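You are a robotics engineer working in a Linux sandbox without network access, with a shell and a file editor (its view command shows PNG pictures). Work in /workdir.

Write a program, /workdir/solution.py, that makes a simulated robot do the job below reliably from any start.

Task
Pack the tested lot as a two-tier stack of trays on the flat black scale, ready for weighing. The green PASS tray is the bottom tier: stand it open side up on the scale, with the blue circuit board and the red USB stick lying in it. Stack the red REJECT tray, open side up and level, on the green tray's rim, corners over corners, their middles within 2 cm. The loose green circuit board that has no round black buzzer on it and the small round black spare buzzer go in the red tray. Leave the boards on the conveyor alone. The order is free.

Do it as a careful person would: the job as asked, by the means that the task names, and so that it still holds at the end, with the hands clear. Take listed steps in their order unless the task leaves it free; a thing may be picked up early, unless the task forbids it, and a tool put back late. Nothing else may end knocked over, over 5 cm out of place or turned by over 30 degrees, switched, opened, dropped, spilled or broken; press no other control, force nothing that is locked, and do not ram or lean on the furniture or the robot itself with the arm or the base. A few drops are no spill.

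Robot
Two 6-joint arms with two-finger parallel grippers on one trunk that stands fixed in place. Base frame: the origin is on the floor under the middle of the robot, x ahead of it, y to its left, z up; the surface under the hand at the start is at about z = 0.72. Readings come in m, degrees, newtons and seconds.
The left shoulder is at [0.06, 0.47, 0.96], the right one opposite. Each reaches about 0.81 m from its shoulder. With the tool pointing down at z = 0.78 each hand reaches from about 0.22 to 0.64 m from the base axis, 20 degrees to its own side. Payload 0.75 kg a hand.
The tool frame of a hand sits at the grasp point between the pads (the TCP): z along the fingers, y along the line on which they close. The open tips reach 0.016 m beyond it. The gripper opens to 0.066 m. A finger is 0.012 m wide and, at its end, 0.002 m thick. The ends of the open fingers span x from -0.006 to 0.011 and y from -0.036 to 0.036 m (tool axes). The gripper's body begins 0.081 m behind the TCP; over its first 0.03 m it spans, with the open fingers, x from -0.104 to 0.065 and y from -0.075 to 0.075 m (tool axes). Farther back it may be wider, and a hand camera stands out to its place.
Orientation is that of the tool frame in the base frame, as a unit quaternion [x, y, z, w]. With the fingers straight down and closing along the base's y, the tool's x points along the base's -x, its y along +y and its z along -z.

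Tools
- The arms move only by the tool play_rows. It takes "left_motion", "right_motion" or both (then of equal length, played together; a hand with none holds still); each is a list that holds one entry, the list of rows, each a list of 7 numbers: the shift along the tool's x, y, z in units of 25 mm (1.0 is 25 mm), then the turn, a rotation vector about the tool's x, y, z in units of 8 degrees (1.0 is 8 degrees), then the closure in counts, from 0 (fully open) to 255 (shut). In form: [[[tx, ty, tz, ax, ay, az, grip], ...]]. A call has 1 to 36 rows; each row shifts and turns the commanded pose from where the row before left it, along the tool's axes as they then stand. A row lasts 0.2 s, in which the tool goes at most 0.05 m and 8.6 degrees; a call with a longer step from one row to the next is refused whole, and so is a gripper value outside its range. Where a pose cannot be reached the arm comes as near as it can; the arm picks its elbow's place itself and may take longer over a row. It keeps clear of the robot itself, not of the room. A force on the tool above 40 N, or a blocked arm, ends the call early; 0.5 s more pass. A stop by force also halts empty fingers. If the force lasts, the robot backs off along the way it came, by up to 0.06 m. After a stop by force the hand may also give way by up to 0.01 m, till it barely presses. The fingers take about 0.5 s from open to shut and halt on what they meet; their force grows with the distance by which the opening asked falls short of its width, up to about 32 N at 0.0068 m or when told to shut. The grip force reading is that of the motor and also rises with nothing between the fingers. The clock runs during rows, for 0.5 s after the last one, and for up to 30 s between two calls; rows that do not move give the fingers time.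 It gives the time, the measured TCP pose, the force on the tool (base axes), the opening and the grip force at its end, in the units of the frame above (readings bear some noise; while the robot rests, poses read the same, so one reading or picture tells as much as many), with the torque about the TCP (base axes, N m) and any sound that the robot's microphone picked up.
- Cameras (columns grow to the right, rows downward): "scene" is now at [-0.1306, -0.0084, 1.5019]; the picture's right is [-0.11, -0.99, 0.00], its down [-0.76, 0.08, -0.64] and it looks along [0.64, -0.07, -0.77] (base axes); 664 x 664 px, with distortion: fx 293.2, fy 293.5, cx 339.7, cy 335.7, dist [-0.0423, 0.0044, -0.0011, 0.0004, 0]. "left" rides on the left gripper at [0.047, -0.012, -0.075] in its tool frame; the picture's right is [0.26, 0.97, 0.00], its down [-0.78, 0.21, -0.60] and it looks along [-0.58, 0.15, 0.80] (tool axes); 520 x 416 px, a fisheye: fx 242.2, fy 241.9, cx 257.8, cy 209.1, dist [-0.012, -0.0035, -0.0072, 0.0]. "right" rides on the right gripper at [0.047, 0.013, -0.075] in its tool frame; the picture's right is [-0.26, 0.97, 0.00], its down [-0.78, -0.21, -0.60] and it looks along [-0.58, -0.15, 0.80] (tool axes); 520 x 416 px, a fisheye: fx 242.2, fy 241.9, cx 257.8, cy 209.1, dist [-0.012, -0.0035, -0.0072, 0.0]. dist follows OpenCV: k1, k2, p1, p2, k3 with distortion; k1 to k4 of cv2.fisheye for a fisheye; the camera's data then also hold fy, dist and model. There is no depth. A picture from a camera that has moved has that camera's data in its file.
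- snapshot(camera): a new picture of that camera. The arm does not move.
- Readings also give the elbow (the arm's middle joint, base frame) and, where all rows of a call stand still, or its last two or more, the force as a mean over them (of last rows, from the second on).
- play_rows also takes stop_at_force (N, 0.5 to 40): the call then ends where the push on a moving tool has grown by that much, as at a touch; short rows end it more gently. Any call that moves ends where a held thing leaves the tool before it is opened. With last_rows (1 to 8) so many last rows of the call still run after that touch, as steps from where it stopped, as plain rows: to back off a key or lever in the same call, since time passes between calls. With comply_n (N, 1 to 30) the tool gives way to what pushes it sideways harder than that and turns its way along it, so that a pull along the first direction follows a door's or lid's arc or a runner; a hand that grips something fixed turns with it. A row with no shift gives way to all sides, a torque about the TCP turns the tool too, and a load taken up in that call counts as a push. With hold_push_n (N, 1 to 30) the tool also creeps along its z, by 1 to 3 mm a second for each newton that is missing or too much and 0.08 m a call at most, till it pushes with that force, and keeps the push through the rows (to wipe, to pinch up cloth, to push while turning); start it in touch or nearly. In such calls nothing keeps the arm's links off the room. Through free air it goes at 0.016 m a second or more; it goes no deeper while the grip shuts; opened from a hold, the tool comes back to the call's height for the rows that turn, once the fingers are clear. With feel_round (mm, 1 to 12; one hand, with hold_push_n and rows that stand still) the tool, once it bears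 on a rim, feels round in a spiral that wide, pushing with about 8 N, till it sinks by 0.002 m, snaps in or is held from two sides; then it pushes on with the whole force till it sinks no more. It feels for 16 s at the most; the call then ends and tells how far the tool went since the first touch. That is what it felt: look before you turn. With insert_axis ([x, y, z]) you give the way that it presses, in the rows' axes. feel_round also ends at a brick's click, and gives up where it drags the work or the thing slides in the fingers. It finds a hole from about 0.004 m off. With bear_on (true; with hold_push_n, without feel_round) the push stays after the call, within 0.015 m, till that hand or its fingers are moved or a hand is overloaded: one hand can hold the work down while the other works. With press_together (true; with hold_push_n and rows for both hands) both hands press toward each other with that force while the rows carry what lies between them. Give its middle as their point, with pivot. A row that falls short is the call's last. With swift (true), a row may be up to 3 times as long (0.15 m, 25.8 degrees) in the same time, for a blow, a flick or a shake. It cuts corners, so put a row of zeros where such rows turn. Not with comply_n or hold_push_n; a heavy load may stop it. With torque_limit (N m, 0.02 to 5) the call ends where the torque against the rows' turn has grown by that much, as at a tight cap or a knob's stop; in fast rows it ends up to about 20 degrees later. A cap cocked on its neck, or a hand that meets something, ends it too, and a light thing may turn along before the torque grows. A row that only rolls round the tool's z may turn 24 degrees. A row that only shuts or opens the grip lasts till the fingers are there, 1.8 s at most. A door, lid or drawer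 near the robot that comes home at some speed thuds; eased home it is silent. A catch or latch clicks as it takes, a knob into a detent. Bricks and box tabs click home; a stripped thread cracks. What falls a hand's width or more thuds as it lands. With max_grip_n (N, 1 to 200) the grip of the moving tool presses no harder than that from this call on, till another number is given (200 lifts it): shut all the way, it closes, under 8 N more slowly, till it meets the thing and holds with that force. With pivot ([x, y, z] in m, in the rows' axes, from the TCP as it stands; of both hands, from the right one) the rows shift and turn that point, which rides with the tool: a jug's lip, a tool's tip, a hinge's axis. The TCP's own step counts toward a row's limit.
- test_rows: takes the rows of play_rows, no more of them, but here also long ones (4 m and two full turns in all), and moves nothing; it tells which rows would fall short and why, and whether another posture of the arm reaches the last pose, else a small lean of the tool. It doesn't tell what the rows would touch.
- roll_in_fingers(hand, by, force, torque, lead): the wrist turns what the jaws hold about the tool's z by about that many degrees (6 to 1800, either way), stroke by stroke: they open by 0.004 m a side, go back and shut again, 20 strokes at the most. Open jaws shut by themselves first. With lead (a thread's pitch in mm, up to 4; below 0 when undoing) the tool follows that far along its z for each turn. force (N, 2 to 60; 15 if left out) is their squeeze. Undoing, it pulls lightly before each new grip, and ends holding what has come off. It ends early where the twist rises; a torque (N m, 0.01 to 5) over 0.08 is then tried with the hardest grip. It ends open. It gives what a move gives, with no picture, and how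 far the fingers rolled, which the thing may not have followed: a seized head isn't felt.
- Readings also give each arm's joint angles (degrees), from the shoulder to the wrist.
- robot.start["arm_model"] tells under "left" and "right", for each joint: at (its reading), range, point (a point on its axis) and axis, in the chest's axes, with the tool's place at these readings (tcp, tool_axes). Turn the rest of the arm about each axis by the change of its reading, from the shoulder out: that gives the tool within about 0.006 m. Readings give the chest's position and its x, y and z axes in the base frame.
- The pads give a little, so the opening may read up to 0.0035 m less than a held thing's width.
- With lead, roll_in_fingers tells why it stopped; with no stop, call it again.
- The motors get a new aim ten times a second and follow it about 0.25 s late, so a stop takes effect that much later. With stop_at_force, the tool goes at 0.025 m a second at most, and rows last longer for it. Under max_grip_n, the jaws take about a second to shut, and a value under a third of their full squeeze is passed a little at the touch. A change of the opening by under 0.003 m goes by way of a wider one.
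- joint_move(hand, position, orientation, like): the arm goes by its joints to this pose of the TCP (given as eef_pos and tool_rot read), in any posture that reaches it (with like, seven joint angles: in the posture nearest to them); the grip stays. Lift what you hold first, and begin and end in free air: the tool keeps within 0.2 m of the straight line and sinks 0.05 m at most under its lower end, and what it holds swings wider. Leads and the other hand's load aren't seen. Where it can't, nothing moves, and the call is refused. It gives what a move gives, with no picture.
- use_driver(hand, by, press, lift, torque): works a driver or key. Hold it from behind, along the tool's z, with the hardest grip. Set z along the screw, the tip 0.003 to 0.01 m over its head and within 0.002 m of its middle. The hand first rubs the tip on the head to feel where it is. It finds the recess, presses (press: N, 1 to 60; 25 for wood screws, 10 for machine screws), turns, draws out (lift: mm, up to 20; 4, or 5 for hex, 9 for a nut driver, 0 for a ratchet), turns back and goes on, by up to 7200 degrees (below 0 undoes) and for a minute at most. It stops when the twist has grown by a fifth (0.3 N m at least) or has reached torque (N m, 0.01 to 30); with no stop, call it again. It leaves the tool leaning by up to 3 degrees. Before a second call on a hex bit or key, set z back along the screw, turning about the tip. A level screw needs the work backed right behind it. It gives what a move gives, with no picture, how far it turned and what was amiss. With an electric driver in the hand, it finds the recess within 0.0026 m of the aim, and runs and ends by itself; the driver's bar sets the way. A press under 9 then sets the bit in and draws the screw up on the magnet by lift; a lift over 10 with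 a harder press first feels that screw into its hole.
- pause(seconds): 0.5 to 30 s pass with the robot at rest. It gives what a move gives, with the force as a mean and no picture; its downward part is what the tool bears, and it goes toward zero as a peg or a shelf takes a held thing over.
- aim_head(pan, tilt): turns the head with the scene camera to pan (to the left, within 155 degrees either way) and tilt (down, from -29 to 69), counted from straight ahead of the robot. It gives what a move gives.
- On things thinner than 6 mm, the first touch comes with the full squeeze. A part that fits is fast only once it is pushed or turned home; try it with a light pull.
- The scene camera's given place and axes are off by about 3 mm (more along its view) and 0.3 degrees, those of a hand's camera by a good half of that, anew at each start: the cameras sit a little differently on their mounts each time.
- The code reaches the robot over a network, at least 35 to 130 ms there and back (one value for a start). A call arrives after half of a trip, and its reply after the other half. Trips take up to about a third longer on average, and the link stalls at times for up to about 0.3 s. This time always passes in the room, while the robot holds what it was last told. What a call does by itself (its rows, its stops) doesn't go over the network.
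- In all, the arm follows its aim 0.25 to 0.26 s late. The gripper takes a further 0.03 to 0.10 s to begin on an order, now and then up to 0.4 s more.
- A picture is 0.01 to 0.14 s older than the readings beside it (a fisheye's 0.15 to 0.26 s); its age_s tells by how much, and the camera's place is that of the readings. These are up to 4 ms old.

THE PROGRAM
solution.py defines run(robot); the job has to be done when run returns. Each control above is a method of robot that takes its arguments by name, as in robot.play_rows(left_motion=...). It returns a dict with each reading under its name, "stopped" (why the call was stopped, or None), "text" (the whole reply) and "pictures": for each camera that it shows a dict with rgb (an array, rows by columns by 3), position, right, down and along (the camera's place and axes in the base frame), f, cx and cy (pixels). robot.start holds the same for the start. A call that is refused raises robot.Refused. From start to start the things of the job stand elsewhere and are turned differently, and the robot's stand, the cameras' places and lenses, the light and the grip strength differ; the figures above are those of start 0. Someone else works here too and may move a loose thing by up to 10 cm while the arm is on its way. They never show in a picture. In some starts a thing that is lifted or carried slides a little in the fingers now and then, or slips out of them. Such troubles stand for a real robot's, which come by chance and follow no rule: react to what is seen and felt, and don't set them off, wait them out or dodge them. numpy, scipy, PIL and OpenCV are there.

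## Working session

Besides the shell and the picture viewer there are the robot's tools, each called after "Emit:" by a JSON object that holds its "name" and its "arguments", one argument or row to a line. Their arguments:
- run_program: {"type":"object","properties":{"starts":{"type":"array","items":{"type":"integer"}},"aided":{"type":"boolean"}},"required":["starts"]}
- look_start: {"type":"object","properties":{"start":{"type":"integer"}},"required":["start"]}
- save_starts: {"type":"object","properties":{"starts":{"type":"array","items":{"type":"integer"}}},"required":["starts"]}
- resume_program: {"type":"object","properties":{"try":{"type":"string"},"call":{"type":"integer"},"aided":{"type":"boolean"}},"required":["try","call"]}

Start 0 reads:
t: 0.0
left_eef_pos: [0.3379, 0.1047, 0.9923]
left_tool_rot: [0.001, 1.0, 0.005, -0.004]
left_force: [-0.5, 0.9, 0.3]
left_wrist_torque: [-0.05, -0.06, -0.01]
left_finger_gap: 0.0657
left_finger_force: 0.0
left_joint angles: [52.7, 21.0, 0.0, 74.1, 0.1, 85.7, 52.5]
left_elbow: [0.1592, 0.3401, 1.2189]
right_eef_pos: [0.4291, -0.2358, 0.948]
right_tool_rot: [0.0, 1.0, -0.003, -0.004]
right_force: [0.3, 0.8, -0.3]
right_wrist_torque: [-0.01, 0.02, 0.01]
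right_finger_gap: 0.0658
right_finger_force: 0.1
right_joint angles: [32.4, 18.1, 0.0, 87.2, 0.0, 75.3, 32.4]
right_elbow: [0.185, -0.3892, 1.2267]
chest position: [-0.0, -0.0, 0.96]
chest axes: [[1.0, 0.0, 0.0], [0.0, 1.0, 0.0], [0.0, 0.0, 1.0]]
head pan, tilt: [-6.3, 50.2]
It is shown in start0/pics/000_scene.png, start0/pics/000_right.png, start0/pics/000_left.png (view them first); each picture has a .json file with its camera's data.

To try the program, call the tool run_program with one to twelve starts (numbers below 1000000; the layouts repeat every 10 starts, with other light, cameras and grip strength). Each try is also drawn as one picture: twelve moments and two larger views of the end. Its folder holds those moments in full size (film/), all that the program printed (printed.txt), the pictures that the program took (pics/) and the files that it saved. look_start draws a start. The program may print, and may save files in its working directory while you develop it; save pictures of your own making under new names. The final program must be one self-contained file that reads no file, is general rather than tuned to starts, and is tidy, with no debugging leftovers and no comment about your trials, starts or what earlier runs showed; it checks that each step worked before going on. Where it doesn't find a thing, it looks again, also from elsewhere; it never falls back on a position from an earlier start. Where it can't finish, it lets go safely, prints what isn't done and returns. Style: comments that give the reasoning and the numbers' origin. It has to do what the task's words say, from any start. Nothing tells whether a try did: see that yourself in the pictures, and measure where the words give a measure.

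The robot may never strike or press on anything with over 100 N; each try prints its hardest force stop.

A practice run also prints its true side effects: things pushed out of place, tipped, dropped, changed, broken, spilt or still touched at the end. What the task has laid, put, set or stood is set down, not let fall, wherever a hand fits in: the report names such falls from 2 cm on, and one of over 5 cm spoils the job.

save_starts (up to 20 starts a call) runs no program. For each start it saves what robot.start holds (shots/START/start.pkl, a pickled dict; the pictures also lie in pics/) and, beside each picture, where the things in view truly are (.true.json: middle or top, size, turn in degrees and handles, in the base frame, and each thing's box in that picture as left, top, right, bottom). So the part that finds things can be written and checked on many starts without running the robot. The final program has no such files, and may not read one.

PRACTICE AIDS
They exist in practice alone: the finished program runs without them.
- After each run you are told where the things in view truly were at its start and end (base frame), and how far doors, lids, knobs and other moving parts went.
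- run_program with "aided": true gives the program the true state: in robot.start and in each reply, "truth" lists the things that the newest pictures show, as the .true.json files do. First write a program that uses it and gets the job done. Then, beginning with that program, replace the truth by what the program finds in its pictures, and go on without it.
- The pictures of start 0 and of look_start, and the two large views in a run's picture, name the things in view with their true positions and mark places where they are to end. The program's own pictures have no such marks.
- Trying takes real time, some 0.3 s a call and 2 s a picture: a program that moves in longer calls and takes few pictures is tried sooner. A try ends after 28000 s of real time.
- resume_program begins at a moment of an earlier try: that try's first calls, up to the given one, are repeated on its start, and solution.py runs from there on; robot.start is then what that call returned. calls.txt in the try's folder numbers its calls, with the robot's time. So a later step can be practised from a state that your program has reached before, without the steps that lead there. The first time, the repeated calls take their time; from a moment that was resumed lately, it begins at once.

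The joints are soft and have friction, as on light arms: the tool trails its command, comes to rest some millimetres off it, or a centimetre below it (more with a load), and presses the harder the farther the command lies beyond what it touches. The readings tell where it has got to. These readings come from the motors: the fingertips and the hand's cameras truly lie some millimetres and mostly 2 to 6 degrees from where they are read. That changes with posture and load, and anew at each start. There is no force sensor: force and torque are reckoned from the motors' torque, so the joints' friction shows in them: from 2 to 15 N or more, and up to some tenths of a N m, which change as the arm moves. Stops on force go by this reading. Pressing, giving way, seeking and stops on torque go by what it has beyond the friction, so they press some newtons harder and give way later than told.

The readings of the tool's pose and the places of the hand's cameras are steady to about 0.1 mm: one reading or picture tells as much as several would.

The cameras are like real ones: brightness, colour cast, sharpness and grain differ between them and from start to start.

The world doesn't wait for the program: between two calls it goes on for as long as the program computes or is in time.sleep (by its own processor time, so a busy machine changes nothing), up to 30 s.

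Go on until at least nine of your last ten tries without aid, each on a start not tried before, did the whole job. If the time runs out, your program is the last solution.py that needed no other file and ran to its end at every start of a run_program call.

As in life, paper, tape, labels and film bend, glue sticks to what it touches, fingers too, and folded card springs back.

```bash
cd /workdir; ls -laR . | head -50; cat start0/pics/*.json; nproc; python3 -c "import cv2, scipy, numpy; print(cv2.__version__, scipy.__version__, numpy.__version__)"; pip list 2>/dev/null
```

```text
.:
total 16
drwxr-xr-x  4 agent agent 4096 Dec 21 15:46 .
drwxr-xr-x 22 root  root  4096 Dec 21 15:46 ..
drwxr-xr-x  2 agent agent 4096 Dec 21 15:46 pics
drwxr-xr-x  3 agent agent 4096 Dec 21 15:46 start0

./pics:
total 8
drwxr-xr-x 2 agent agent 4096 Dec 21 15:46 .
drwxr-xr-x 4 agent agent 4096 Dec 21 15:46 ..

./start0:
total 12
drwxr-xr-x 3 agent agent 4096 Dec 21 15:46 .
drwxr-xr-x 4 agent agent 4096 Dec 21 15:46 ..
drwxr-xr-x 2 agent agent 4096 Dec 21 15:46 pics

./start0/pics:
total 1256
drwxr-xr-x 2 agent agent   4096 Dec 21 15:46 .
drwxr-xr-x 3 agent agent   4096 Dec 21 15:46 ..
-rw-r--r-- 1 agent agent    269 Jan  1  1970 000_left.json
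-rw-r--r-- 1 agent agent 313462 Jan  1  1970 000_left.png
-rw-r--r-- 1 agent agent    275 Jan  1  1970 000_right.json
-rw-r--r-- 1 agent agent 287290 Jan  1  1970 000_right.png
-rw-r--r-- 1 agent agent    276 Jan  1  1970 000_scene.json
-rw-r--r-- 1 agent agent 657110 Jan  1  1970 000_scene.png
{"position": [0.2912, 0.0909, 1.0677], "right": [-0.2535, 0.9673, 0.0129], "down": [0.7815, 0.1969, 0.592], "along": [0.57, 0.1602, -0.8058], "f": 242.2, "cx": 257.8, "cy": 209.1, "fy": 241.9, "dist": [-0.012, -0.0035, -0.0072, 0.0], "model": "fisheye", "age_s": 0.196}{"position": [0.3812, -0.2215, 1.0243], "right": [0.2558, 0.9667, -0.0065], "down": [0.7806, -0.2025, 0.5913], "along": [0.5702, -0.1563, -0.8065], "f": 242.2, "cx": 257.8, "cy": 209.1, "fy": 241.9, "dist": [-0.012, -0.0035, -0.0072, 0.0], "model": "fisheye", "age_s": 0.205}{"position": [-0.1306, -0.0084, 1.5019], "right": [-0.11, -0.9939, 0.0], "down": [-0.7634, 0.0845, -0.6404], "along": [0.6365, -0.0704, -0.768], "f": 293.2, "cx": 339.7, "cy": 335.7, "fy": 293.5, "dist": [-0.0423, 0.0044, -0.0011, 0.0004, 0], "model": "radial", "age_s": 0.03}2
4.12.0 1.16.1 2.3.5
```

View /workdir/start0/pics/000_scene.png

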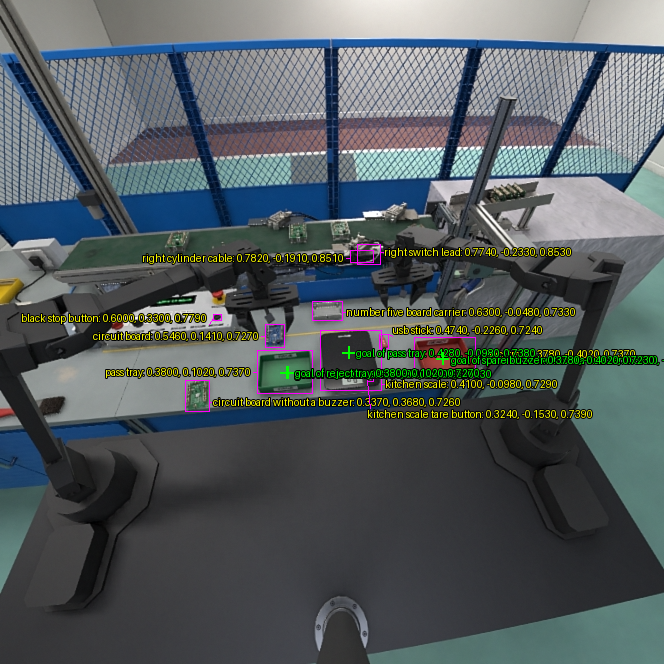

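View /workdir/start0/pics/000_right.png

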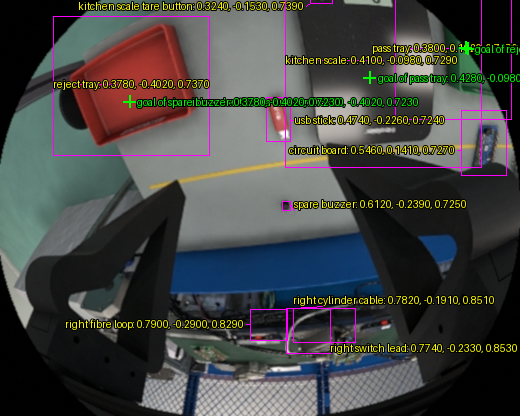

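View /workdir/start0/pics/000_left.png

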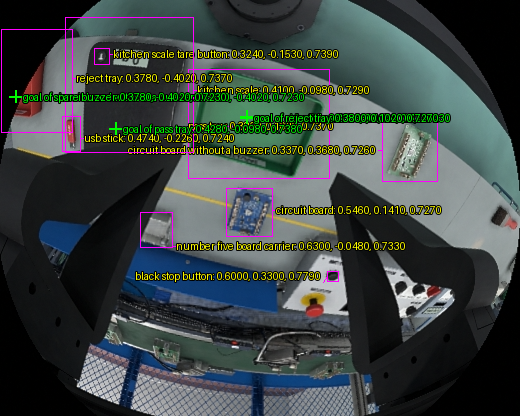

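Emit:
{"name": "save_starts", "arguments": {
  "starts": [0,1,2,3,4,5,6,7,8,9,10,11,12,13,14,15,16,17,18,19]
}}

```text
shots/0: start.pkl, pics/000_scene.true.json, pics/000_right.true.json, pics/000_left.true.json
shots/1: start.pkl, pics/000_scene.true.json, pics/000_right.true.json, pics/000_left.true.json
shots/2: start.pkl, pics/000_scene.true.json, pics/000_right.true.json, pics/000_left.true.json
shots/3: start.pkl, pics/000_scene.true.json, pics/000_right.true.json, pics/000_left.true.json
shots/4: start.pkl, pics/000_scene.true.json, pics/000_right.true.json, pics/000_left.true.json
shots/5: start.pkl, pics/000_scene.true.json, pics/000_right.true.json, pics/000_left.true.json
shots/6: start.pkl, pics/000_scene.true.json, pics/000_right.true.json, pics/000_left.true.json
shots/7: start.pkl, pics/000_scene.true.json, pics/000_right.true.json, pics/000_left.true.json
shots/8: start.pkl, pics/000_scene.true.json, pics/000_right.true.json, pics/000_left.true.json
shots/9: start.pkl, pics/000_scene.true.json, pics/000_right.true.json, pics/000_left.true.json
shots/10: start.pkl, pics/000_scene.true.json, pics/000_right.true.json, pics/000_left.true.json
shots/11: start.pkl, pics/000_scene.true.json, pics/000_right.true.json, pics/000_left.true.json
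shots/12: start.pkl, pics/000_scene.true.json, pics/000_right.true.json, pics/000_left.true.json
shots/13: start.pkl, pics/000_scene.true.json, pics/000_right.true.json, pics/000_left.true.json
shots/14: start.pkl, pics/000_scene.true.json, pics/000_right.true.json, pics/000_left.true.json
shots/15: start.pkl, pics/000_scene.true.json, pics/000_right.true.json, pics/000_left.true.json
shots/16: start.pkl, pics/000_scene.true.json, pics/000_right.true.json, pics/000_left.true.json
shots/17: start.pkl, pics/000_scene.true.json, pics/000_right.true.json, pics/000_left.true.json
shots/18: start.pkl, pics/000_scene.true.json, pics/000_right.true.json, pics/000_left.true.json
shots/19: start.pkl, pics/000_scene.true.json, pics/000_right.true.json, pics/000_left.true.json
```

```bash
cd /workdir; ls shots/0 shots/0/pics; cat shots/0/pics/000_scene.true.json; echo; python3 -c "
import pickle
s=pickle.load(open('shots/0/start.pkl','rb'))
for k,v in s.items():
    if k=='pictures':
        for c,p in v.items():
            print(c,{a:(b if a!='rgb' else b.shape) for a,b in p.items()})
    else: print(k,repr(v))
"
```

```text
shots/0:
pics
start.pkl

shots/0/pics:
000_left.json
000_left.png
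000_left.true.json
000_right.json
000_right.png
000_right.true.json
000_scene.json
000_scene.png
000_scene.true.json
{"time_s": 0.0, "things": [{"name": "pass tray", "centre": [0.38, 0.102, 0.737], "size": [0.16, 0.12, 0.035], "yaw": -90.0, "tilt": 0, "foot_top_z": [0.72, 0.755], "box": [257, 350, 312, 393]}, {"name": "kitchen scale pan", "top": [0.428, -0.098, 0.738], "size": [0.146, 0.14], "yaw": -90.0}, {"name": "circuit board", "centre": [0.546, 0.141, 0.727], "size": [0.062, 0.094, 0.013], "yaw": -89.0, "tilt": 0, "foot_top_z": [0.72, 0.733], "box": [265, 324, 284, 347]}, {"name": "pass tray", "top": [0.38, 0.102, 0.723], "size": [0.148, 0.108], "yaw": -90.0}, {"name": "usb stick", "centre": [0.474, -0.226, 0.724], "size": [0.058, 0.018, 0.009], "yaw": 5.0, "tilt": 0, "foot_top_z": [0.72, 0.729], "box": [379, 334, 388, 348]}, {"name": "reject tray", "centre": [0.378, -0.402, 0.737], "size": [0.16, 0.12, 0.035], "yaw": -90.0, "tilt": 0, "foot_top_z": [0.72, 0.755], "box": [414, 337, 475, 377]}, {"name": "circuit board without a buzzer", "centre": [0.337, 0.368, 0.726], "size": [0.062, 0.094, 0.012], "yaw": -82.0, "tilt": 0, "foot_top_z": [0.72, 0.732], "box": [185, 380, 209, 411]}, {"name": "reject tray", "top": [0.378, -0.402, 0.723], "size": [0.148, 0.108], "yaw": -90.0}, {"name": "spare buzzer", "centre": [0.612, -0.239, 0.725], "size": [0.013, 0.013, 0.01], "yaw": -11.0, "tilt": 0, "foot_top_z": [0.72, 0.73]}, {"name": "kitchen scale tare button", "centre": [0.324, -0.153, 0.739], "handles": [[0.324, -0.153, 0.741]], "moves": "slides", "axis": [0.0, 0.0, -1.0], "now": -0.0, "shut_open": [0.0, 0.002], "box": [367, 376, 373, 381]}, {"name": "kitchen scale", "centre": [0.41, -0.098, 0.729], "size": [0.17, 0.22, 0.018], "yaw": -90.0, "tilt": 0, "foot_top_z": [0.72, 0.738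], "box": [320, 330, 381, 390]}, {"name": "number five board carrier", "centre": [0.63, -0.048, 0.733], "size": [0.068, 0.1, 0.026], "yaw": 0.0, "tilt": 0, "foot_top_z": [0.72, 0.746], "box": [312, 301, 342, 320]}, {"name": "right switch lead", "centre": [0.774, -0.233, 0.853], "corners": [[0.796, -0.259, 0.893], [0.789, -0.184, 0.818], [0.789, -0.184, 0.818], [0.765, -0.255, 0.871]], "top_z": 0.893, "box": [357, 244, 380, 264]}, {"name": "right cylinder cable", "centre": [0.782, -0.191, 0.851], "corners": [[0.79, -0.158, 0.874], [0.773, -0.157, 0.873], [0.794, -0.247, 0.818], [0.794, -0.247, 0.818]], "top_z": 0.875, "box": [350, 250, 373, 262]}, {"name": "right fibre loop", "centre": [0.79, -0.29, 0.829], "corners": [[0.792, -0.334, 0.8], [0.791, -0.267, 0.868], [0.784, -0.266, 0.862], [0.792, -0.334, 0.8]], "top_z": 0.868}, {"name": "black stop button", "centre": [0.6, 0.33, 0.779], "handles": [[0.6, 0.33, 0.785]], "moves": "slides", "axis": [0.0, 0.0, -1.0], "now": -0.0, "shut_open": [0.0, 0.005], "box": [213, 314, 221, 320]}]}
stopped None
text 't: 0.0\nleft_eef_pos: [0.3379, 0.1047, 0.9923]\nleft_tool_rot: [0.001, 1.0, 0.005, -0.004]\nleft_force: [-0.5, 0.9, 0.3]\nleft_wrist_torque: [-0.05, -0.06, -0.01]\nleft_finger_gap: 0.0657\nleft_finger_force: 0.0\nleft_joint angles: [52.7, 21.0, 0.0, 74.1, 0.1, 85.7, 52.5]\nleft_elbow: [0.1592, 0.3401, 1.2189]\nright_eef_pos: [0.4291, -0.2358, 0.948]\nright_tool_rot: [0.0, 1.0, -0.003, -0.004]\nright_force: [0.3, 0.8, -0.3]\nright_wrist_torque: [-0.01, 0.02, 0.01]\nright_finger_gap: 0.0658\nright_finger_force: 0.1\nright_joint angles: [32.4, 18.1, 0.0, 87.2, 0.0, 75.3, 32.4]\nright_elbow: [0.185, -0.3892, 1.2267]\nchest position: [-0.0, -0.0, 0.96]\nchest axes: [[1.0, 0.0, 0.0], [0.0, 1.0, 0.0], [0.0, 0.0, 1.0]]\nhead pan, tilt: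 [-6.3, 50.2]'
t 0.0
left_eef_pos [0.3379, 0.1047, 0.9923]
left_tool_rot [0.001, 1.0, 0.005, -0.004]
left_force [-0.5, 0.9, 0.3]
left_wrist_torque [-0.05, -0.06, -0.01]
left_finger_gap 0.0657
left_finger_force 0.0
left_joint angles [52.7, 21.0, 0.0, 74.1, 0.1, 85.7, 52.5]
left_elbow [0.1592, 0.3401, 1.2189]
right_eef_pos [0.4291, -0.2358, 0.948]
right_tool_rot [0.0, 1.0, -0.003, -0.004]
right_force [0.3, 0.8, -0.3]
right_wrist_torque [-0.01, 0.02, 0.01]
right_finger_gap 0.0658
right_finger_force 0.1
right_joint angles [32.4, 18.1, 0.0, 87.2, 0.0, 75.3, 32.4]
right_elbow [0.185, -0.3892, 1.2267]
chest position [-0.0, -0.0, 0.96]
chest axes [[1.0, 0.0, 0.0], [0.0, 1.0, 0.0], [0.0, 0.0, 1.0]]
head pan, tilt [-6.3, 50.2]
scene {'position': array([-0.1306, -0.0084,  1.5019]), 'right': array([-0.11  , -0.9939,  0.    ]), 'down': array([-0.7634,  0.0845, -0.6404]), 'along': array([ 0.6365, -0.0704, -0.768 ]), 'f': 293.2, 'cx': 339.7, 'cy': 335.7, 'fy': 293.5, 'dist': array([-0.0423,  0.0044, -0.0011,  0.0004,  0.    ]), 'model': 'radial', 'age_s': 0.03, 'rgb': (664, 664, 3)}
right {'position': array([ 0.3812, -0.2215,  1.0243]), 'right': array([ 0.2558,  0.9667, -0.0065]), 'down': array([ 0.7806, -0.2025,  0.5913]), 'along': array([ 0.5702, -0.1563, -0.8065]), 'f': 242.2, 'cx': 257.8, 'cy': 209.1, 'fy': 241.9, 'dist': array([-0.012 , -0.0035, -0.0072,  0.    ]), 'model': 'fisheye', 'age_s': 0.205, 'rgb': (416, 520, 3)}
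left {'position': array([0.2912, 0.0909, 1.0677]), 'right': array([-0.2535,  0.9673,  0.0129]), 'down': array([0.7815, 0.1969, 0.592 ]), 'along': array([ 0.57  ,  0.1602, -0.8058]), 'f': 242.2, 'cx': 257.8, 'cy': 209.1, 'fy': 241.9, 'dist': array([-0.012 , -0.0035, -0.0072,  0.    ]), 'model': 'fisheye', 'age_s': 0.196, 'rgb': (416, 520, 3)}
arm_model {'left': {'at': [52.72, 20.97, 0.0, 74.12, 0.1, 85.71, 52.54], 'range': [[-175.0, 175.0], [-104.0, 70.0], [0.0, 0.0], [2.0, 178.0], [-175.0, 175.0], [-105.0, 126.0], [-175.0, 175.0]], 'point': [[0.06, 0.47, -0.048], [0.06, 0.47, 0.0], [0.06, 0.47, 0.0], [0.1587, 0.3403, 0.2588], [0.2794, 0.1818, 0.2411], [0.3397, 0.1026, 0.2322], [0.3387, 0.1036, 0.1275]], 'axis': [[0.0, 0.0, -1.0], [0.7956, 0.6058, 0.0], [0.0, 0.0, 0.0], [0.7956, 0.6058, 0.0], [-0.6034, 0.7925, 0.0886], [0.7955, 0.6059, -0.0017], [0.0098, -0.01, 0.9999]], 'slides': [False, False, False, False, False, False, False], 'tcp': [0.3379, 0.1046, 0.0325], 'tool_axes': [[-1.0, 0.0021, 0.009], [0.0022, 0.9999, 0.01], [-0.009, 0.01, -0.9999]]}, 'right': {'at': [32.42, 18.12, 0.0, 87.17, 0.02, 75.33, 32.35], 'range': [[-175.0, 175.0], [-104.0, 70.0], [0.0, 0.0], [2.0, 178.0], [-175.0, 175.0], [-105.0, 126.0], [-175.0, 175.0]], 'point': [[0.06, -0.47, -0.0481], [0.06, -0.47, 0.0], [0.06, -0.47, 0.0], [0.1865, -0.3897, 0.2666], [0.3494, -0.2862, 0.2139], [0.4308, -0.2345, 0.1875], [0.4299, -0.2351, 0.0828]], 'axis': [[0.0, 0.0, 1.0], [-0.5361, 0.8442, 0.0], [0.0, 0.0, 0.0], [-0.5361, 0.8442, 0.0], [0.8143, 0.5171, -0.2636], [-0.536, 0.8442, 0.0004], [-0.0093, -0.0054, -0.9999]], 'slides': [False, False, False, False, False, False, False], 'tcp': [0.429, -0.2356, -0.0122], 'tool_axes': [[-1.0, -0.0002, 0.0085], [-0.0002, 1.0, -0.0054], [-0.0085, -0.0054, -0.9999]]}}
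```

```bash
cd /workdir; cat > tools_show.py <<'E'
import json,glob,pickle
for i in range(20):
    seen={}
    for c in ['scene','left','right']:
        for t in json.load(open(f'shots/{i}/pics/000_{c}.true.json'))['things']:
            k=t['name']+('' if 'centre' in t else ' TOP')
            seen.setdefault(k,t)
    s=pickle.load(open(f'shots/{i}/start.pkl','rb'))
    print('== start',i,s['left_eef_pos'],s['right_eef_pos'],s['head pan, tilt'],s['pictures']['scene']['position'], s['chest position'])
    for k,t in sorted(seen.items()):
        if 'corners' in t or 'tray TOP' in k: continue
        print('   ',k,t.get('centre',t.get('top')),t.get('size'),t.get('yaw'),t.get('foot_top_z'))
E
python3 tools_show.py
```

```text
== start 0 [0.3379, 0.1047, 0.9923] [0.4291, -0.2358, 0.948] [-6.3, 50.2] [-0.1306 -0.0084  1.5019] [-0.0, -0.0, 0.96]
    black stop button [0.6, 0.33, 0.779] None None None
    circuit board [0.546, 0.141, 0.727] [0.062, 0.094, 0.013] -89.0 [0.72, 0.733]
    circuit board without a buzzer [0.337, 0.368, 0.726] [0.062, 0.094, 0.012] -82.0 [0.72, 0.732]
    kitchen scale [0.41, -0.098, 0.729] [0.17, 0.22, 0.018] -90.0 [0.72, 0.738]
    kitchen scale pan TOP [0.428, -0.098, 0.738] [0.146, 0.14] -90.0 None
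    kitchen scale tare button [0.324, -0.153, 0.739] None None None
    number five board carrier [0.63, -0.048, 0.733] [0.068, 0.1, 0.026] 0.0 [0.72, 0.746]
    pass tray [0.38, 0.102, 0.737] [0.16, 0.12, 0.035] -90.0 [0.72, 0.755]
    reject tray [0.378, -0.402, 0.737] [0.16, 0.12, 0.035] -90.0 [0.72, 0.755]
    spare buzzer [0.612, -0.239, 0.725] [0.013, 0.013, 0.01] -11.0 [0.72, 0.73]
    usb stick [0.474, -0.226, 0.724] [0.058, 0.018, 0.009] 5.0 [0.72, 0.729]
== start 1 [0.3671, 0.2011, 1.0341] [0.3468, -0.0669, 0.9616] [10.1, 49.4] [-0.1306  0.0136  1.503 ] [-0.0, -0.0001, 0.9599]
    black stop button [0.6, 0.33, 0.779] None None None
    circuit board [0.486, 0.192, 0.727] [0.062, 0.094, 0.013] 86.0 [0.72, 0.733]
    circuit board without a buzzer [0.341, 0.479, 0.726] [0.062, 0.094, 0.012] 156.0 [0.72, 0.732]
    green start button [0.6, 0.39, 0.779] None None None
    kitchen scale [0.41, 0.056, 0.729] [0.17, 0.22, 0.018] -90.0 [0.72, 0.738]
    kitchen scale pan TOP [0.428, 0.056, 0.738] [0.146, 0.14] -90.0 None
    kitchen scale tare button [0.324, 0.001, 0.739] None None None
    number five board carrier [0.63, 0.106, 0.733] [0.068, 0.1, 0.026] 0.0 [0.72, 0.746]
    pass tray [0.354, 0.275, 0.737] [0.16, 0.12, 0.035] -91.0 [0.72, 0.755]
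    red emergency stop [0.695, 0.335, 0.799] None None None
    reject tray [0.35, -0.175, 0.737] [0.16, 0.12, 0.035] -90.0 [0.72, 0.755]
    spare buzzer [0.465, -0.251, 0.725] [0.013, 0.013, 0.01] -47.0 [0.72, 0.73]
    station selector [0.6, 0.455, 0.784] None None None
    usb stick [0.46, -0.325, 0.724] [0.058, 0.018, 0.009] -70.0 [0.72, 0.729]
== start 2 [0.4052, 0.1028, 0.9481] [0.329, -0.1299, 0.9851] [-4.2, 47.4] [-0.1279 -0.0059  1.5056] [-0.0, 0.0001, 0.9601]
    black stop button [0.55, 0.28, 0.779] None None None
    circuit board [0.457, 0.101, 0.727] [0.062, 0.094, 0.013] 148.0 [0.72, 0.733]
    circuit board without a buzzer [0.407, 0.346, 0.726] [0.062, 0.094, 0.012] -90.0 [0.72, 0.732]
    green start button [0.55, 0.34, 0.779] None None None
    kitchen scale [0.36, -0.082, 0.729] [0.17, 0.22, 0.018] -90.0 [0.72, 0.738]
    kitchen scale pan TOP [0.378, -0.082, 0.738] [0.146, 0.14] -90.0 None
    kitchen scale tare button [0.274, -0.137, 0.739] None None None
    number five board carrier [0.58, -0.032, 0.733] [0.068, 0.1, 0.026] 0.0 [0.72, 0.746]
    pass tray [0.294, 0.134, 0.737] [0.16, 0.12, 0.035] -89.0 [0.72, 0.755]
    red emergency stop [0.645, 0.285, 0.799] None None None
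    reject tray [0.365, -0.406, 0.737] [0.16, 0.12, 0.035] -90.0 [0.72, 0.755]
    spare buzzer [0.565, -0.17, 0.725] [0.013, 0.013, 0.01] -38.0 [0.72, 0.73]
    usb stick [0.575, -0.283, 0.724] [0.058, 0.018, 0.009] -105.0 [0.72, 0.729]
== start 3 [0.4231, 0.3156, 1.0186] [0.4018, -0.1144, 0.9557] [0.8, 52.7] [-1.3250e-01  1.0000e-03  1.4985e+00] [0.0001, 0.0002, 0.96]
    black stop button [0.55, 0.28, 0.779] None None None
    circuit board [0.45, 0.228, 0.727] [0.062, 0.094, 0.013] 155.0 [0.72, 0.733]
    circuit board without a buzzer [0.392, 0.421, 0.726] [0.062, 0.094, 0.012] -134.0 [0.72, 0.732]
    green start button [0.55, 0.34, 0.779] None None None
    kitchen scale [0.36, 0.023, 0.729] [0.17, 0.22, 0.018] -90.0 [0.72, 0.738]
    kitchen scale pan TOP [0.378, 0.023, 0.738] [0.146, 0.14] -90.0 None
    kitchen scale tare button [0.274, -0.032, 0.739] None None None
    pass tray [0.294, 0.219, 0.737] [0.16, 0.12, 0.035] 76.0 [0.72, 0.755]
    red emergency stop [0.645, 0.285, 0.799] None None None
    reject tray [0.3, -0.158, 0.737] [0.16, 0.12, 0.035] -90.0 [0.72, 0.755]
    spare buzzer [0.562, -0.117, 0.725] [0.013, 0.013, 0.01] 48.0 [0.72, 0.73]
    speed dial [0.55, 0.475, 0.784] None None None
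    station selector [0.55, 0.405, 0.784] None None None
    usb stick [0.375, -0.301, 0.724] [0.058, 0.018, 0.009] 65.0 [0.72, 0.729]
== start 4 [0.3846, 0.1643, 0.9657] [0.3331, -0.1196, 0.9962] [4.8, 59.6] [-0.1401  0.0057  1.49  ] [-0.0, 0.0001, 0.9599]
    black stop button [0.6, 0.33, 0.779] None None None
    circuit board [0.495, 0.171, 0.727] [0.062, 0.094, 0.013] 0.0 [0.72, 0.733]
    circuit board without a buzzer [0.414, 0.321, 0.726] [0.062, 0.094, 0.012] 144.0 [0.72, 0.732]
    green start button [0.6, 0.39, 0.779] None None None
    kitchen scale [0.41, -0.046, 0.729] [0.17, 0.22, 0.018] -90.0 [0.72, 0.738]
    kitchen scale pan TOP [0.428, -0.046, 0.738] [0.146, 0.14] -90.0 None
    kitchen scale tare button [0.324, -0.101, 0.739] None None None
    number five board carrier [0.63, 0.004, 0.733] [0.068, 0.1, 0.026] 0.0 [0.72, 0.746]
    pass tray [0.38, 0.154, 0.737] [0.16, 0.12, 0.035] -90.0 [0.72, 0.755]
    red emergency stop [0.695, 0.335, 0.799] None None None
    reject tray [0.36, -0.314, 0.737] [0.16, 0.12, 0.035] -90.0 [0.72, 0.755]
    spare buzzer [0.55, -0.109, 0.725] [0.013, 0.013, 0.01] -87.0 [0.72, 0.73]
    station selector [0.6, 0.455, 0.784] None None None
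    usb stick [0.571, -0.342, 0.724] [0.058, 0.018, 0.009] 155.0 [0.72, 0.729]
== start 5 [0.3374, 0.107, 0.9871] [0.3627, -0.2654, 0.9821] [-9.4, 63.3] [-0.145  -0.0102  1.4858] [-0.0003, 0.0001, 0.96]
    black stop button [0.55, 0.33, 0.779] None None None
    circuit board [0.526, 0.157, 0.727] [0.062, 0.094, 0.013] 90.0 [0.72, 0.733]
    circuit board without a buzzer [0.305, 0.235, 0.726] [0.062, 0.094, 0.012] -52.0 [0.72, 0.732]
    green start button [0.55, 0.39, 0.779] None None None
    kitchen scale [0.36, -0.09, 0.729] [0.17, 0.22, 0.018] -90.0 [0.72, 0.738]
    kitchen scale pan TOP [0.378, -0.09, 0.738] [0.146, 0.14] -90.0 None
    kitchen scale tare button [0.274, -0.145, 0.739] None None None
    number five board carrier [0.58, -0.04, 0.733] [0.068, 0.1, 0.026] 0.0 [0.72, 0.746]
    pass tray [0.304, 0.098, 0.737] [0.16, 0.12, 0.035] -175.0 [0.72, 0.755]
    reject tray [0.331, -0.336, 0.737] [0.16, 0.12, 0.035] -90.0 [0.72, 0.755]
    spare buzzer [0.45, -0.24, 0.725] [0.013, 0.013, 0.01] 177.0 [0.72, 0.73]
    usb stick [0.496, -0.336, 0.724] [0.058, 0.018, 0.009] -40.0 [0.72, 0.729]
== start 6 [0.4395, 0.2941, 0.947] [0.2804, -0.0722, 0.9606] [3.1, 47.3] [-0.1278  0.0044  1.5057] [-0.0001, -0.0001, 0.96]
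    black stop button [0.6, 0.33, 0.779] None None None
    circuit board [0.546, 0.221, 0.727] [0.062, 0.094, 0.013] 145.0 [0.72, 0.733]
    circuit board without a buzzer [0.473, 0.396, 0.726] [0.062, 0.094, 0.012] -7.0 [0.72, 0.732]
    green start button [0.6, 0.39, 0.779] None None None
    kitchen scale [0.41, 0.041, 0.729] [0.17, 0.22, 0.018] -90.0 [0.72, 0.738]
    kitchen scale pan TOP [0.428, 0.041, 0.738] [0.146, 0.14] -90.0 None
    kitchen scale tare button [0.324, -0.014, 0.739] None None None
    pass tray [0.383, 0.231, 0.737] [0.16, 0.12, 0.035] 100.0 [0.72, 0.755]
    red emergency stop [0.695, 0.335, 0.799] None None None
    reject tray [0.377, -0.272, 0.737] [0.16, 0.12, 0.035] -90.0 [0.72, 0.755]
    spare buzzer [0.526, -0.144, 0.725] [0.013, 0.013, 0.01] 100.0 [0.72, 0.73]
    speed dial [0.6, 0.525, 0.784] None None None
    station selector [0.6, 0.455, 0.784] None None None
    usb stick [0.52, -0.351, 0.724] [0.058, 0.018, 0.009] -8.0 [0.72, 0.729]
== start 7 [0.3853, 0.1618, 0.947] [0.3887, -0.1533, 0.935] [-3.0, 48.1] [-0.1284 -0.0041  1.5048] [0.0001, -0.0, 0.96]
    black stop button [0.55, 0.28, 0.779] None None None
    circuit board [0.468, 0.099, 0.727] [0.062, 0.094, 0.013] 90.0 [0.72, 0.733]
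    circuit board without a buzzer [0.368, 0.357, 0.726] [0.062, 0.094, 0.012] 174.0 [0.72, 0.732]
    green start button [0.55, 0.34, 0.779] None None None
    kitchen scale [0.36, -0.116, 0.729] [0.17, 0.22, 0.018] -90.0 [0.72, 0.738]
    kitchen scale pan TOP [0.378, -0.116, 0.738] [0.146, 0.14] -90.0 None
    kitchen scale tare button [0.274, -0.171, 0.739] None None None
    number five board carrier [0.58, -0.066, 0.733] [0.068, 0.1, 0.026] 0.0 [0.72, 0.746]
    pass tray [0.363, 0.213, 0.737] [0.16, 0.12, 0.035] -174.0 [0.72, 0.755]
    red emergency stop [0.645, 0.285, 0.799] None None None
    reject tray [0.346, -0.367, 0.737] [0.16, 0.12, 0.035] -90.0 [0.72, 0.755]
    spare buzzer [0.462, -0.26, 0.725] [0.013, 0.013, 0.01] 29.0 [0.72, 0.73]
    station selector [0.55, 0.405, 0.784] None None None
    usb stick [0.514, -0.249, 0.724] [0.058, 0.018, 0.009] -29.0 [0.72, 0.729]
== start 8 [0.391, 0.1481, 0.9663] [0.3726, -0.1887, 0.9589] [-1.6, 57.5] [-0.1376 -0.0018  1.4925] [0.0001, -0.0, 0.9598]
    black stop button [0.55, 0.28, 0.779] None None None
    circuit board [0.483, 0.155, 0.727] [0.062, 0.094, 0.013] 113.0 [0.72, 0.733]
    circuit board without a buzzer [0.455, 0.359, 0.726] [0.062, 0.094, 0.012] -85.0 [0.72, 0.732]
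    green start button [0.55, 0.34, 0.779] None None None
    kitchen scale [0.389, -0.05, 0.729] [0.17, 0.22, 0.018] -90.0 [0.72, 0.738]
    kitchen scale pan TOP [0.407, -0.05, 0.738] [0.146, 0.14] -90.0 None
    kitchen scale tare button [0.303, -0.105, 0.739] None None None
    number five board carrier [0.609, 0.0, 0.733] [0.068, 0.1, 0.026] 0.0 [0.72, 0.746]
    pass tray [0.298, 0.158, 0.737] [0.16, 0.12, 0.035] 100.0 [0.72, 0.755]
    red emergency stop [0.645, 0.285, 0.799] None None None
    reject tray [0.299, -0.365, 0.737] [0.16, 0.12, 0.035] -90.0 [0.72, 0.755]
    spare buzzer [0.537, -0.135, 0.725] [0.013, 0.013, 0.01] 171.0 [0.72, 0.73]
    station selector [0.55, 0.405, 0.784] None None None
    usb stick [0.465, -0.292, 0.724] [0.058, 0.018, 0.009] -174.0 [0.72, 0.729]
== start 9 [0.3671, 0.2012, 1.0355] [0.3387, -0.1016, 0.9752] [-6.4, 46.0] [-0.127  -0.0089  1.5076] [-0.0001, -0.0, 0.9598]
    black stop button [0.6, 0.33, 0.779] None None None
    circuit board [0.597, 0.196, 0.727] [0.062, 0.094, 0.013] -130.0 [0.72, 0.733]
    circuit board without a buzzer [0.477, 0.331, 0.726] [0.062, 0.094, 0.012] 7.0 [0.72, 0.732]
    green start button [0.6, 0.39, 0.779] None None None
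    kitchen scale [0.377, 0.0, 0.729] [0.17, 0.22, 0.018] -90.0 [0.72, 0.738]
    kitchen scale pan TOP [0.395, 0.0, 0.738] [0.146, 0.14] -90.0 None
    kitchen scale tare button [0.291, -0.055, 0.739] None None None
    number five board carrier [0.597, 0.05, 0.733] [0.068, 0.1, 0.026] 0.0 [0.72, 0.746]
    pass tray [0.347, 0.221, 0.737] [0.16, 0.12, 0.035] -107.0 [0.72, 0.755]
    red emergency stop [0.695, 0.335, 0.799] None None None
    reject tray [0.36, -0.296, 0.737] [0.16, 0.12, 0.035] -90.0 [0.72, 0.755]
    spare buzzer [0.401, -0.111, 0.725] [0.013, 0.013, 0.01] 0.0 [0.72, 0.73]
    station selector [0.6, 0.455, 0.784] None None None
    usb stick [0.568, -0.347, 0.724] [0.058, 0.018, 0.009] 168.0 [0.72, 0.729]
== start 10 [0.3322, 0.1221, 1.0023] [0.4856, -0.2973, 0.9283] [-1.1, 61.3] [-1.4190e-01 -1.2000e-03  1.4881e+00] [-0.0, -0.0001, 0.9602]
    circuit board [0.546, 0.141, 0.727] [0.062, 0.094, 0.013] -89.0 [0.72, 0.733]
    circuit board without a buzzer [0.337, 0.368, 0.726] [0.062, 0.094, 0.012] -82.0 [0.72, 0.732]
    kitchen scale [0.41, -0.098, 0.729] [0.17, 0.22, 0.018] -90.0 [0.72, 0.738]
    kitchen scale pan TOP [0.428, -0.098, 0.738] [0.146, 0.14] -90.0 None
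    kitchen scale tare button [0.324, -0.153, 0.739] None None None
    number five board carrier [0.63, -0.048, 0.733] [0.068, 0.1, 0.026] 0.0 [0.72, 0.746]
    pass tray [0.38, 0.102, 0.737] [0.16, 0.12, 0.035] -90.0 [0.72, 0.755]
    reject tray [0.378, -0.402, 0.737] [0.16, 0.12, 0.035] -90.0 [0.72, 0.755]
    spare buzzer [0.612, -0.239, 0.725] [0.013, 0.013, 0.01] -11.0 [0.72, 0.73]
    usb stick [0.474, -0.226, 0.724] [0.058, 0.018, 0.009] 5.0 [0.72, 0.729]
== start 11 [0.373, 0.2837, 1.0254] [0.2821, -0.0632, 0.9058] [6.6, 61.1] [-0.142   0.0075  1.4883] [-0.0001, 0.0, 0.9601]
    black stop button [0.6, 0.33, 0.779] None None None
    circuit board [0.486, 0.192, 0.727] [0.062, 0.094, 0.013] 86.0 [0.72, 0.733]
    circuit board without a buzzer [0.341, 0.479, 0.726] [0.062, 0.094, 0.012] 156.0 [0.72, 0.732]
    green start button [0.6, 0.39, 0.779] None None None
    kitchen scale [0.41, 0.056, 0.729] [0.17, 0.22, 0.018] -90.0 [0.72, 0.738]
    kitchen scale pan TOP [0.428, 0.056, 0.738] [0.146, 0.14] -90.0 None
    kitchen scale tare button [0.324, 0.001, 0.739] None None None
    pass tray [0.354, 0.275, 0.737] [0.16, 0.12, 0.035] -91.0 [0.72, 0.755]
    red emergency stop [0.695, 0.335, 0.799] None None None
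    reject tray [0.35, -0.175, 0.737] [0.16, 0.12, 0.035] -90.0 [0.72, 0.755]
    spare buzzer [0.465, -0.251, 0.725] [0.013, 0.013, 0.01] -47.0 [0.72, 0.73]
    speed dial [0.6, 0.525, 0.784] None None None
    station selector [0.6, 0.455, 0.784] None None None
    usb stick [0.46, -0.325, 0.724] [0.058, 0.018, 0.009] -70.0 [0.72, 0.729]
== start 12 [0.3301, 0.1287, 1.0234] [0.3631, -0.2078, 0.9946] [-7.1, 48.2] [-0.129  -0.0096  1.5046] [0.0, 0.0001, 0.9601]
    black stop button [0.55, 0.28, 0.779] None None None
    circuit board [0.457, 0.101, 0.727] [0.062, 0.094, 0.013] 148.0 [0.72, 0.733]
    circuit board without a buzzer [0.407, 0.346, 0.726] [0.062, 0.094, 0.012] -90.0 [0.72, 0.732]
    green start button [0.55, 0.34, 0.779] None None None
    kitchen scale [0.36, -0.082, 0.729] [0.17, 0.22, 0.018] -90.0 [0.72, 0.738]
    kitchen scale pan TOP [0.378, -0.082, 0.738] [0.146, 0.14] -90.0 None
    kitchen scale tare button [0.274, -0.137, 0.739] None None None
    number five board carrier [0.58, -0.032, 0.733] [0.068, 0.1, 0.026] 0.0 [0.72, 0.746]
    pass tray [0.294, 0.134, 0.737] [0.16, 0.12, 0.035] -89.0 [0.72, 0.755]
    reject tray [0.365, -0.406, 0.737] [0.16, 0.12, 0.035] -90.0 [0.72, 0.755]
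    spare buzzer [0.565, -0.17, 0.725] [0.013, 0.013, 0.01] -38.0 [0.72, 0.73]
    usb stick [0.575, -0.283, 0.724] [0.058, 0.018, 0.009] -105.0 [0.72, 0.729]
== start 13 [0.3831, 0.2339, 0.965] [0.3481, -0.0644, 0.9878] [14.9, 62.4] [-0.1452  0.0165  1.4868] [-0.0, 0.0001, 0.96]
    black stop button [0.55, 0.28, 0.779] None None None
    circuit board [0.45, 0.228, 0.727] [0.062, 0.094, 0.013] 155.0 [0.72, 0.733]
    circuit board without a buzzer [0.392, 0.421, 0.726] [0.062, 0.094, 0.012] -134.0 [0.72, 0.732]
    green start button [0.55, 0.34, 0.779] None None None
    kitchen scale [0.36, 0.023, 0.729] [0.17, 0.22, 0.018] -90.0 [0.72, 0.738]
    kitchen scale pan TOP [0.378, 0.023, 0.738] [0.146, 0.14] -90.0 None
    kitchen scale tare button [0.274, -0.032, 0.739] None None None
    number five board carrier [0.58, 0.073, 0.733] [0.068, 0.1, 0.026] 0.0 [0.72, 0.746]
    pass tray [0.294, 0.219, 0.737] [0.16, 0.12, 0.035] 76.0 [0.72, 0.755]
    red emergency stop [0.645, 0.285, 0.799] None None None
    reject tray [0.3, -0.158, 0.737] [0.16, 0.12, 0.035] -90.0 [0.72, 0.755]
    speed dial [0.55, 0.475, 0.784] None None None
    station selector [0.55, 0.405, 0.784] None None None
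    usb stick [0.375, -0.301, 0.724] [0.058, 0.018, 0.009] 65.0 [0.72, 0.729]
== start 14 [0.3903, 0.1502, 0.9673] [0.4014, -0.2237, 0.9559] [1.4, 54.4] [-0.1343  0.0018  1.4964] [-0.0, 0.0001, 0.96]
    black stop button [0.6, 0.33, 0.779] None None None
    circuit board [0.495, 0.171, 0.727] [0.062, 0.094, 0.013] 0.0 [0.72, 0.733]
    circuit board without a buzzer [0.414, 0.321, 0.726] [0.062, 0.094, 0.012] 144.0 [0.72, 0.732]
    green start button [0.6, 0.39, 0.779] None None None
    kitchen scale [0.41, -0.046, 0.729] [0.17, 0.22, 0.018] -90.0 [0.72, 0.738]
    kitchen scale pan TOP [0.428, -0.046, 0.738] [0.146, 0.14] -90.0 None
    kitchen scale tare button [0.324, -0.101, 0.739] None None None
    number five board carrier [0.63, 0.004, 0.733] [0.068, 0.1, 0.026] 0.0 [0.72, 0.746]
    pass tray [0.38, 0.154, 0.737] [0.16, 0.12, 0.035] -90.0 [0.72, 0.755]
    red emergency stop [0.695, 0.335, 0.799] None None None
    reject tray [0.36, -0.314, 0.737] [0.16, 0.12, 0.035] -90.0 [0.72, 0.755]
    usb stick [0.571, -0.342, 0.724] [0.058, 0.018, 0.009] 155.0 [0.72, 0.729]
== start 15 [0.3466, 0.0731, 1.0283] [0.3989, -0.2624, 1.0063] [-13.4, 53.4] [-0.1353 -0.0171  1.4976] [-0.0003, 0.0001, 0.96]
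    black stop button [0.55, 0.33, 0.779] None None None
    circuit board [0.526, 0.157, 0.727] [0.062, 0.094, 0.013] 90.0 [0.72, 0.733]
    circuit board without a buzzer [0.305, 0.235, 0.726] [0.062, 0.094, 0.012] -52.0 [0.72, 0.732]
    kitchen scale [0.36, -0.09, 0.729] [0.17, 0.22, 0.018] -90.0 [0.72, 0.738]
    kitchen scale pan TOP [0.378, -0.09, 0.738] [0.146, 0.14] -90.0 None
    kitchen scale tare button [0.274, -0.145, 0.739] None None None
    number five board carrier [0.58, -0.04, 0.733] [0.068, 0.1, 0.026] 0.0 [0.72, 0.746]
    pass tray [0.304, 0.098, 0.737] [0.16, 0.12, 0.035] -175.0 [0.72, 0.755]
    reject tray [0.331, -0.336, 0.737] [0.16, 0.12, 0.035] -90.0 [0.72, 0.755]
    spare buzzer [0.45, -0.24, 0.725] [0.013, 0.013, 0.01] 177.0 [0.72, 0.73]
    usb stick [0.496, -0.336, 0.724] [0.058, 0.018, 0.009] -40.0 [0.72, 0.729]
== start 16 [0.3805, 0.172, 0.9324] [0.4032, -0.1079, 0.9372] [-1.1, 57.4] [-1.3750e-01 -1.3000e-03  1.4926e+00] [-0.0001, -0.0001, 0.9599]
    black stop button [0.6, 0.33, 0.779] None None None
    circuit board [0.546, 0.221, 0.727] [0.062, 0.094, 0.013] 145.0 [0.72, 0.733]
    circuit board without a buzzer [0.473, 0.396, 0.726] [0.062, 0.094, 0.012] -7.0 [0.72, 0.732]
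    green start button [0.6, 0.39, 0.779] None None None
    kitchen scale [0.41, 0.041, 0.729] [0.17, 0.22, 0.018] -90.0 [0.72, 0.738]
    kitchen scale pan TOP [0.428, 0.041, 0.738] [0.146, 0.14] -90.0 None
    kitchen scale tare button [0.324, -0.014, 0.739] None None None
    number five board carrier [0.63, 0.091, 0.733] [0.068, 0.1, 0.026] 0.0 [0.72, 0.746]
    pass tray [0.383, 0.231, 0.737] [0.16, 0.12, 0.035] 100.0 [0.72, 0.755]
    red emergency stop [0.695, 0.335, 0.799] None None None
    reject tray [0.377, -0.272, 0.737] [0.16, 0.12, 0.035] -90.0 [0.72, 0.755]
    spare buzzer [0.526, -0.144, 0.725] [0.013, 0.013, 0.01] 100.0 [0.72, 0.73]
    station selector [0.6, 0.455, 0.784] None None None
    usb stick [0.52, -0.351, 0.724] [0.058, 0.018, 0.009] -8.0 [0.72, 0.729]
== start 17 [0.3947, 0.1366, 0.9609] [0.3701, -0.1949, 1.0008] [-5.0, 54.6] [-0.1348 -0.0063  1.4961] [0.0, 0.0001, 0.9601]
    black stop button [0.55, 0.28, 0.779] None None None
    circuit board [0.468, 0.099, 0.727] [0.062, 0.094, 0.013] 90.0 [0.72, 0.733]
    circuit board without a buzzer [0.368, 0.357, 0.726] [0.062, 0.094, 0.012] 174.0 [0.72, 0.732]
    green start button [0.55, 0.34, 0.779] None None None
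    kitchen scale [0.36, -0.116, 0.729] [0.17, 0.22, 0.018] -90.0 [0.72, 0.738]
    kitchen scale pan TOP [0.378, -0.116, 0.738] [0.146, 0.14] -90.0 None
    kitchen scale tare button [0.274, -0.171, 0.739] None None None
    pass tray [0.363, 0.213, 0.737] [0.16, 0.12, 0.035] -174.0 [0.72, 0.755]
    red emergency stop [0.645, 0.285, 0.799] None None None
    reject tray [0.346, -0.367, 0.737] [0.16, 0.12, 0.035] -90.0 [0.72, 0.755]
    spare buzzer [0.462, -0.26, 0.725] [0.013, 0.013, 0.01] 29.0 [0.72, 0.73]
    station selector [0.55, 0.405, 0.784] None None None
    usb stick [0.514, -0.249, 0.724] [0.058, 0.018, 0.009] -29.0 [0.72, 0.729]
== start 18 [0.3761, 0.1825, 0.9922] [0.3897, -0.1505, 0.9562] [-0.8, 46.3] [-1.2670e-01 -1.1000e-03  1.5073e+00] [-0.0001, 0.0001, 0.9599]
    black stop button [0.55, 0.28, 0.779] None None None
    circuit board [0.483, 0.155, 0.727] [0.062, 0.094, 0.013] 113.0 [0.72, 0.733]
    circuit board without a buzzer [0.455, 0.359, 0.726] [0.062, 0.094, 0.012] -85.0 [0.72, 0.732]
    green start button [0.55, 0.34, 0.779] None None None
    kitchen scale [0.389, -0.05, 0.729] [0.17, 0.22, 0.018] -90.0 [0.72, 0.738]
    kitchen scale pan TOP [0.407, -0.05, 0.738] [0.146, 0.14] -90.0 None
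    kitchen scale tare button [0.303, -0.105, 0.739] None None None
    number five board carrier [0.609, 0.0, 0.733] [0.068, 0.1, 0.026] 0.0 [0.72, 0.746]
    pass tray [0.298, 0.158, 0.737] [0.16, 0.12, 0.035] 100.0 [0.72, 0.755]
    red emergency stop [0.645, 0.285, 0.799] None None None
    reject tray [0.299, -0.365, 0.737] [0.16, 0.12, 0.035] -90.0 [0.72, 0.755]
    spare buzzer [0.537, -0.135, 0.725] [0.013, 0.013, 0.01] 171.0 [0.72, 0.73]
    station selector [0.55, 0.405, 0.784] None None None
    usb stick [0.465, -0.292, 0.724] [0.058, 0.018, 0.009] -174.0 [0.72, 0.729]
== start 19 [0.3817, 0.1704, 0.9581] [0.3277, -0.1339, 1.0232] [-4.6, 51.9] [-0.1321 -0.006   1.4996] [0.0001, -0.0002, 0.9599]
    black stop button [0.6, 0.33, 0.779] None None None
    circuit board [0.597, 0.196, 0.727] [0.062, 0.094, 0.013] -130.0 [0.72, 0.733]
    circuit board without a buzzer [0.477, 0.331, 0.726] [0.062, 0.094, 0.012] 7.0 [0.72, 0.732]
    green start button [0.6, 0.39, 0.779] None None None
    kitchen scale [0.377, 0.0, 0.729] [0.17, 0.22, 0.018] -90.0 [0.72, 0.738]
    kitchen scale pan TOP [0.395, 0.0, 0.738] [0.146, 0.14] -90.0 None
    kitchen scale tare button [0.291, -0.055, 0.739] None None None
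    number five board carrier [0.597, 0.05, 0.733] [0.068, 0.1, 0.026] 0.0 [0.72, 0.746]
    pass tray [0.347, 0.221, 0.737] [0.16, 0.12, 0.035] -107.0 [0.72, 0.755]
    red emergency stop [0.695, 0.335, 0.799] None None None
    reject tray [0.36, -0.296, 0.737] [0.16, 0.12, 0.035] -90.0 [0.72, 0.755]
    spare buzzer [0.401, -0.111, 0.725] [0.013, 0.013, 0.01] 0.0 [0.72, 0.73]
    station selector [0.6, 0.455, 0.784] None None None
    usb stick [0.568, -0.347, 0.724] [0.058, 0.018, 0.009] 168.0 [0.72, 0.729]
```

```bash
cd /workdir; mkdir -p v; python3 -c "
import cv2,numpy as np
ims=[]
for i in range(10):
    im=cv2.imread(f'shots/{i}/pics/000_scene.png')[220:470,60:600]
    ims.append(cv2.resize(im,None,fx=1.8,fy=1.8,interpolation=cv2.INTER_CUBIC))
cv2.imwrite('v/a.png',np.vstack([np.hstack(ims[0:2]),np.hstack(ims[2:4]),np.hstack(ims[4:6])]))
cv2.imwrite('v/b.png',np.vstack([np.hstack(ims[6:8]),np.hstack(ims[8:10])]))
"
```

```text
(no output)
```

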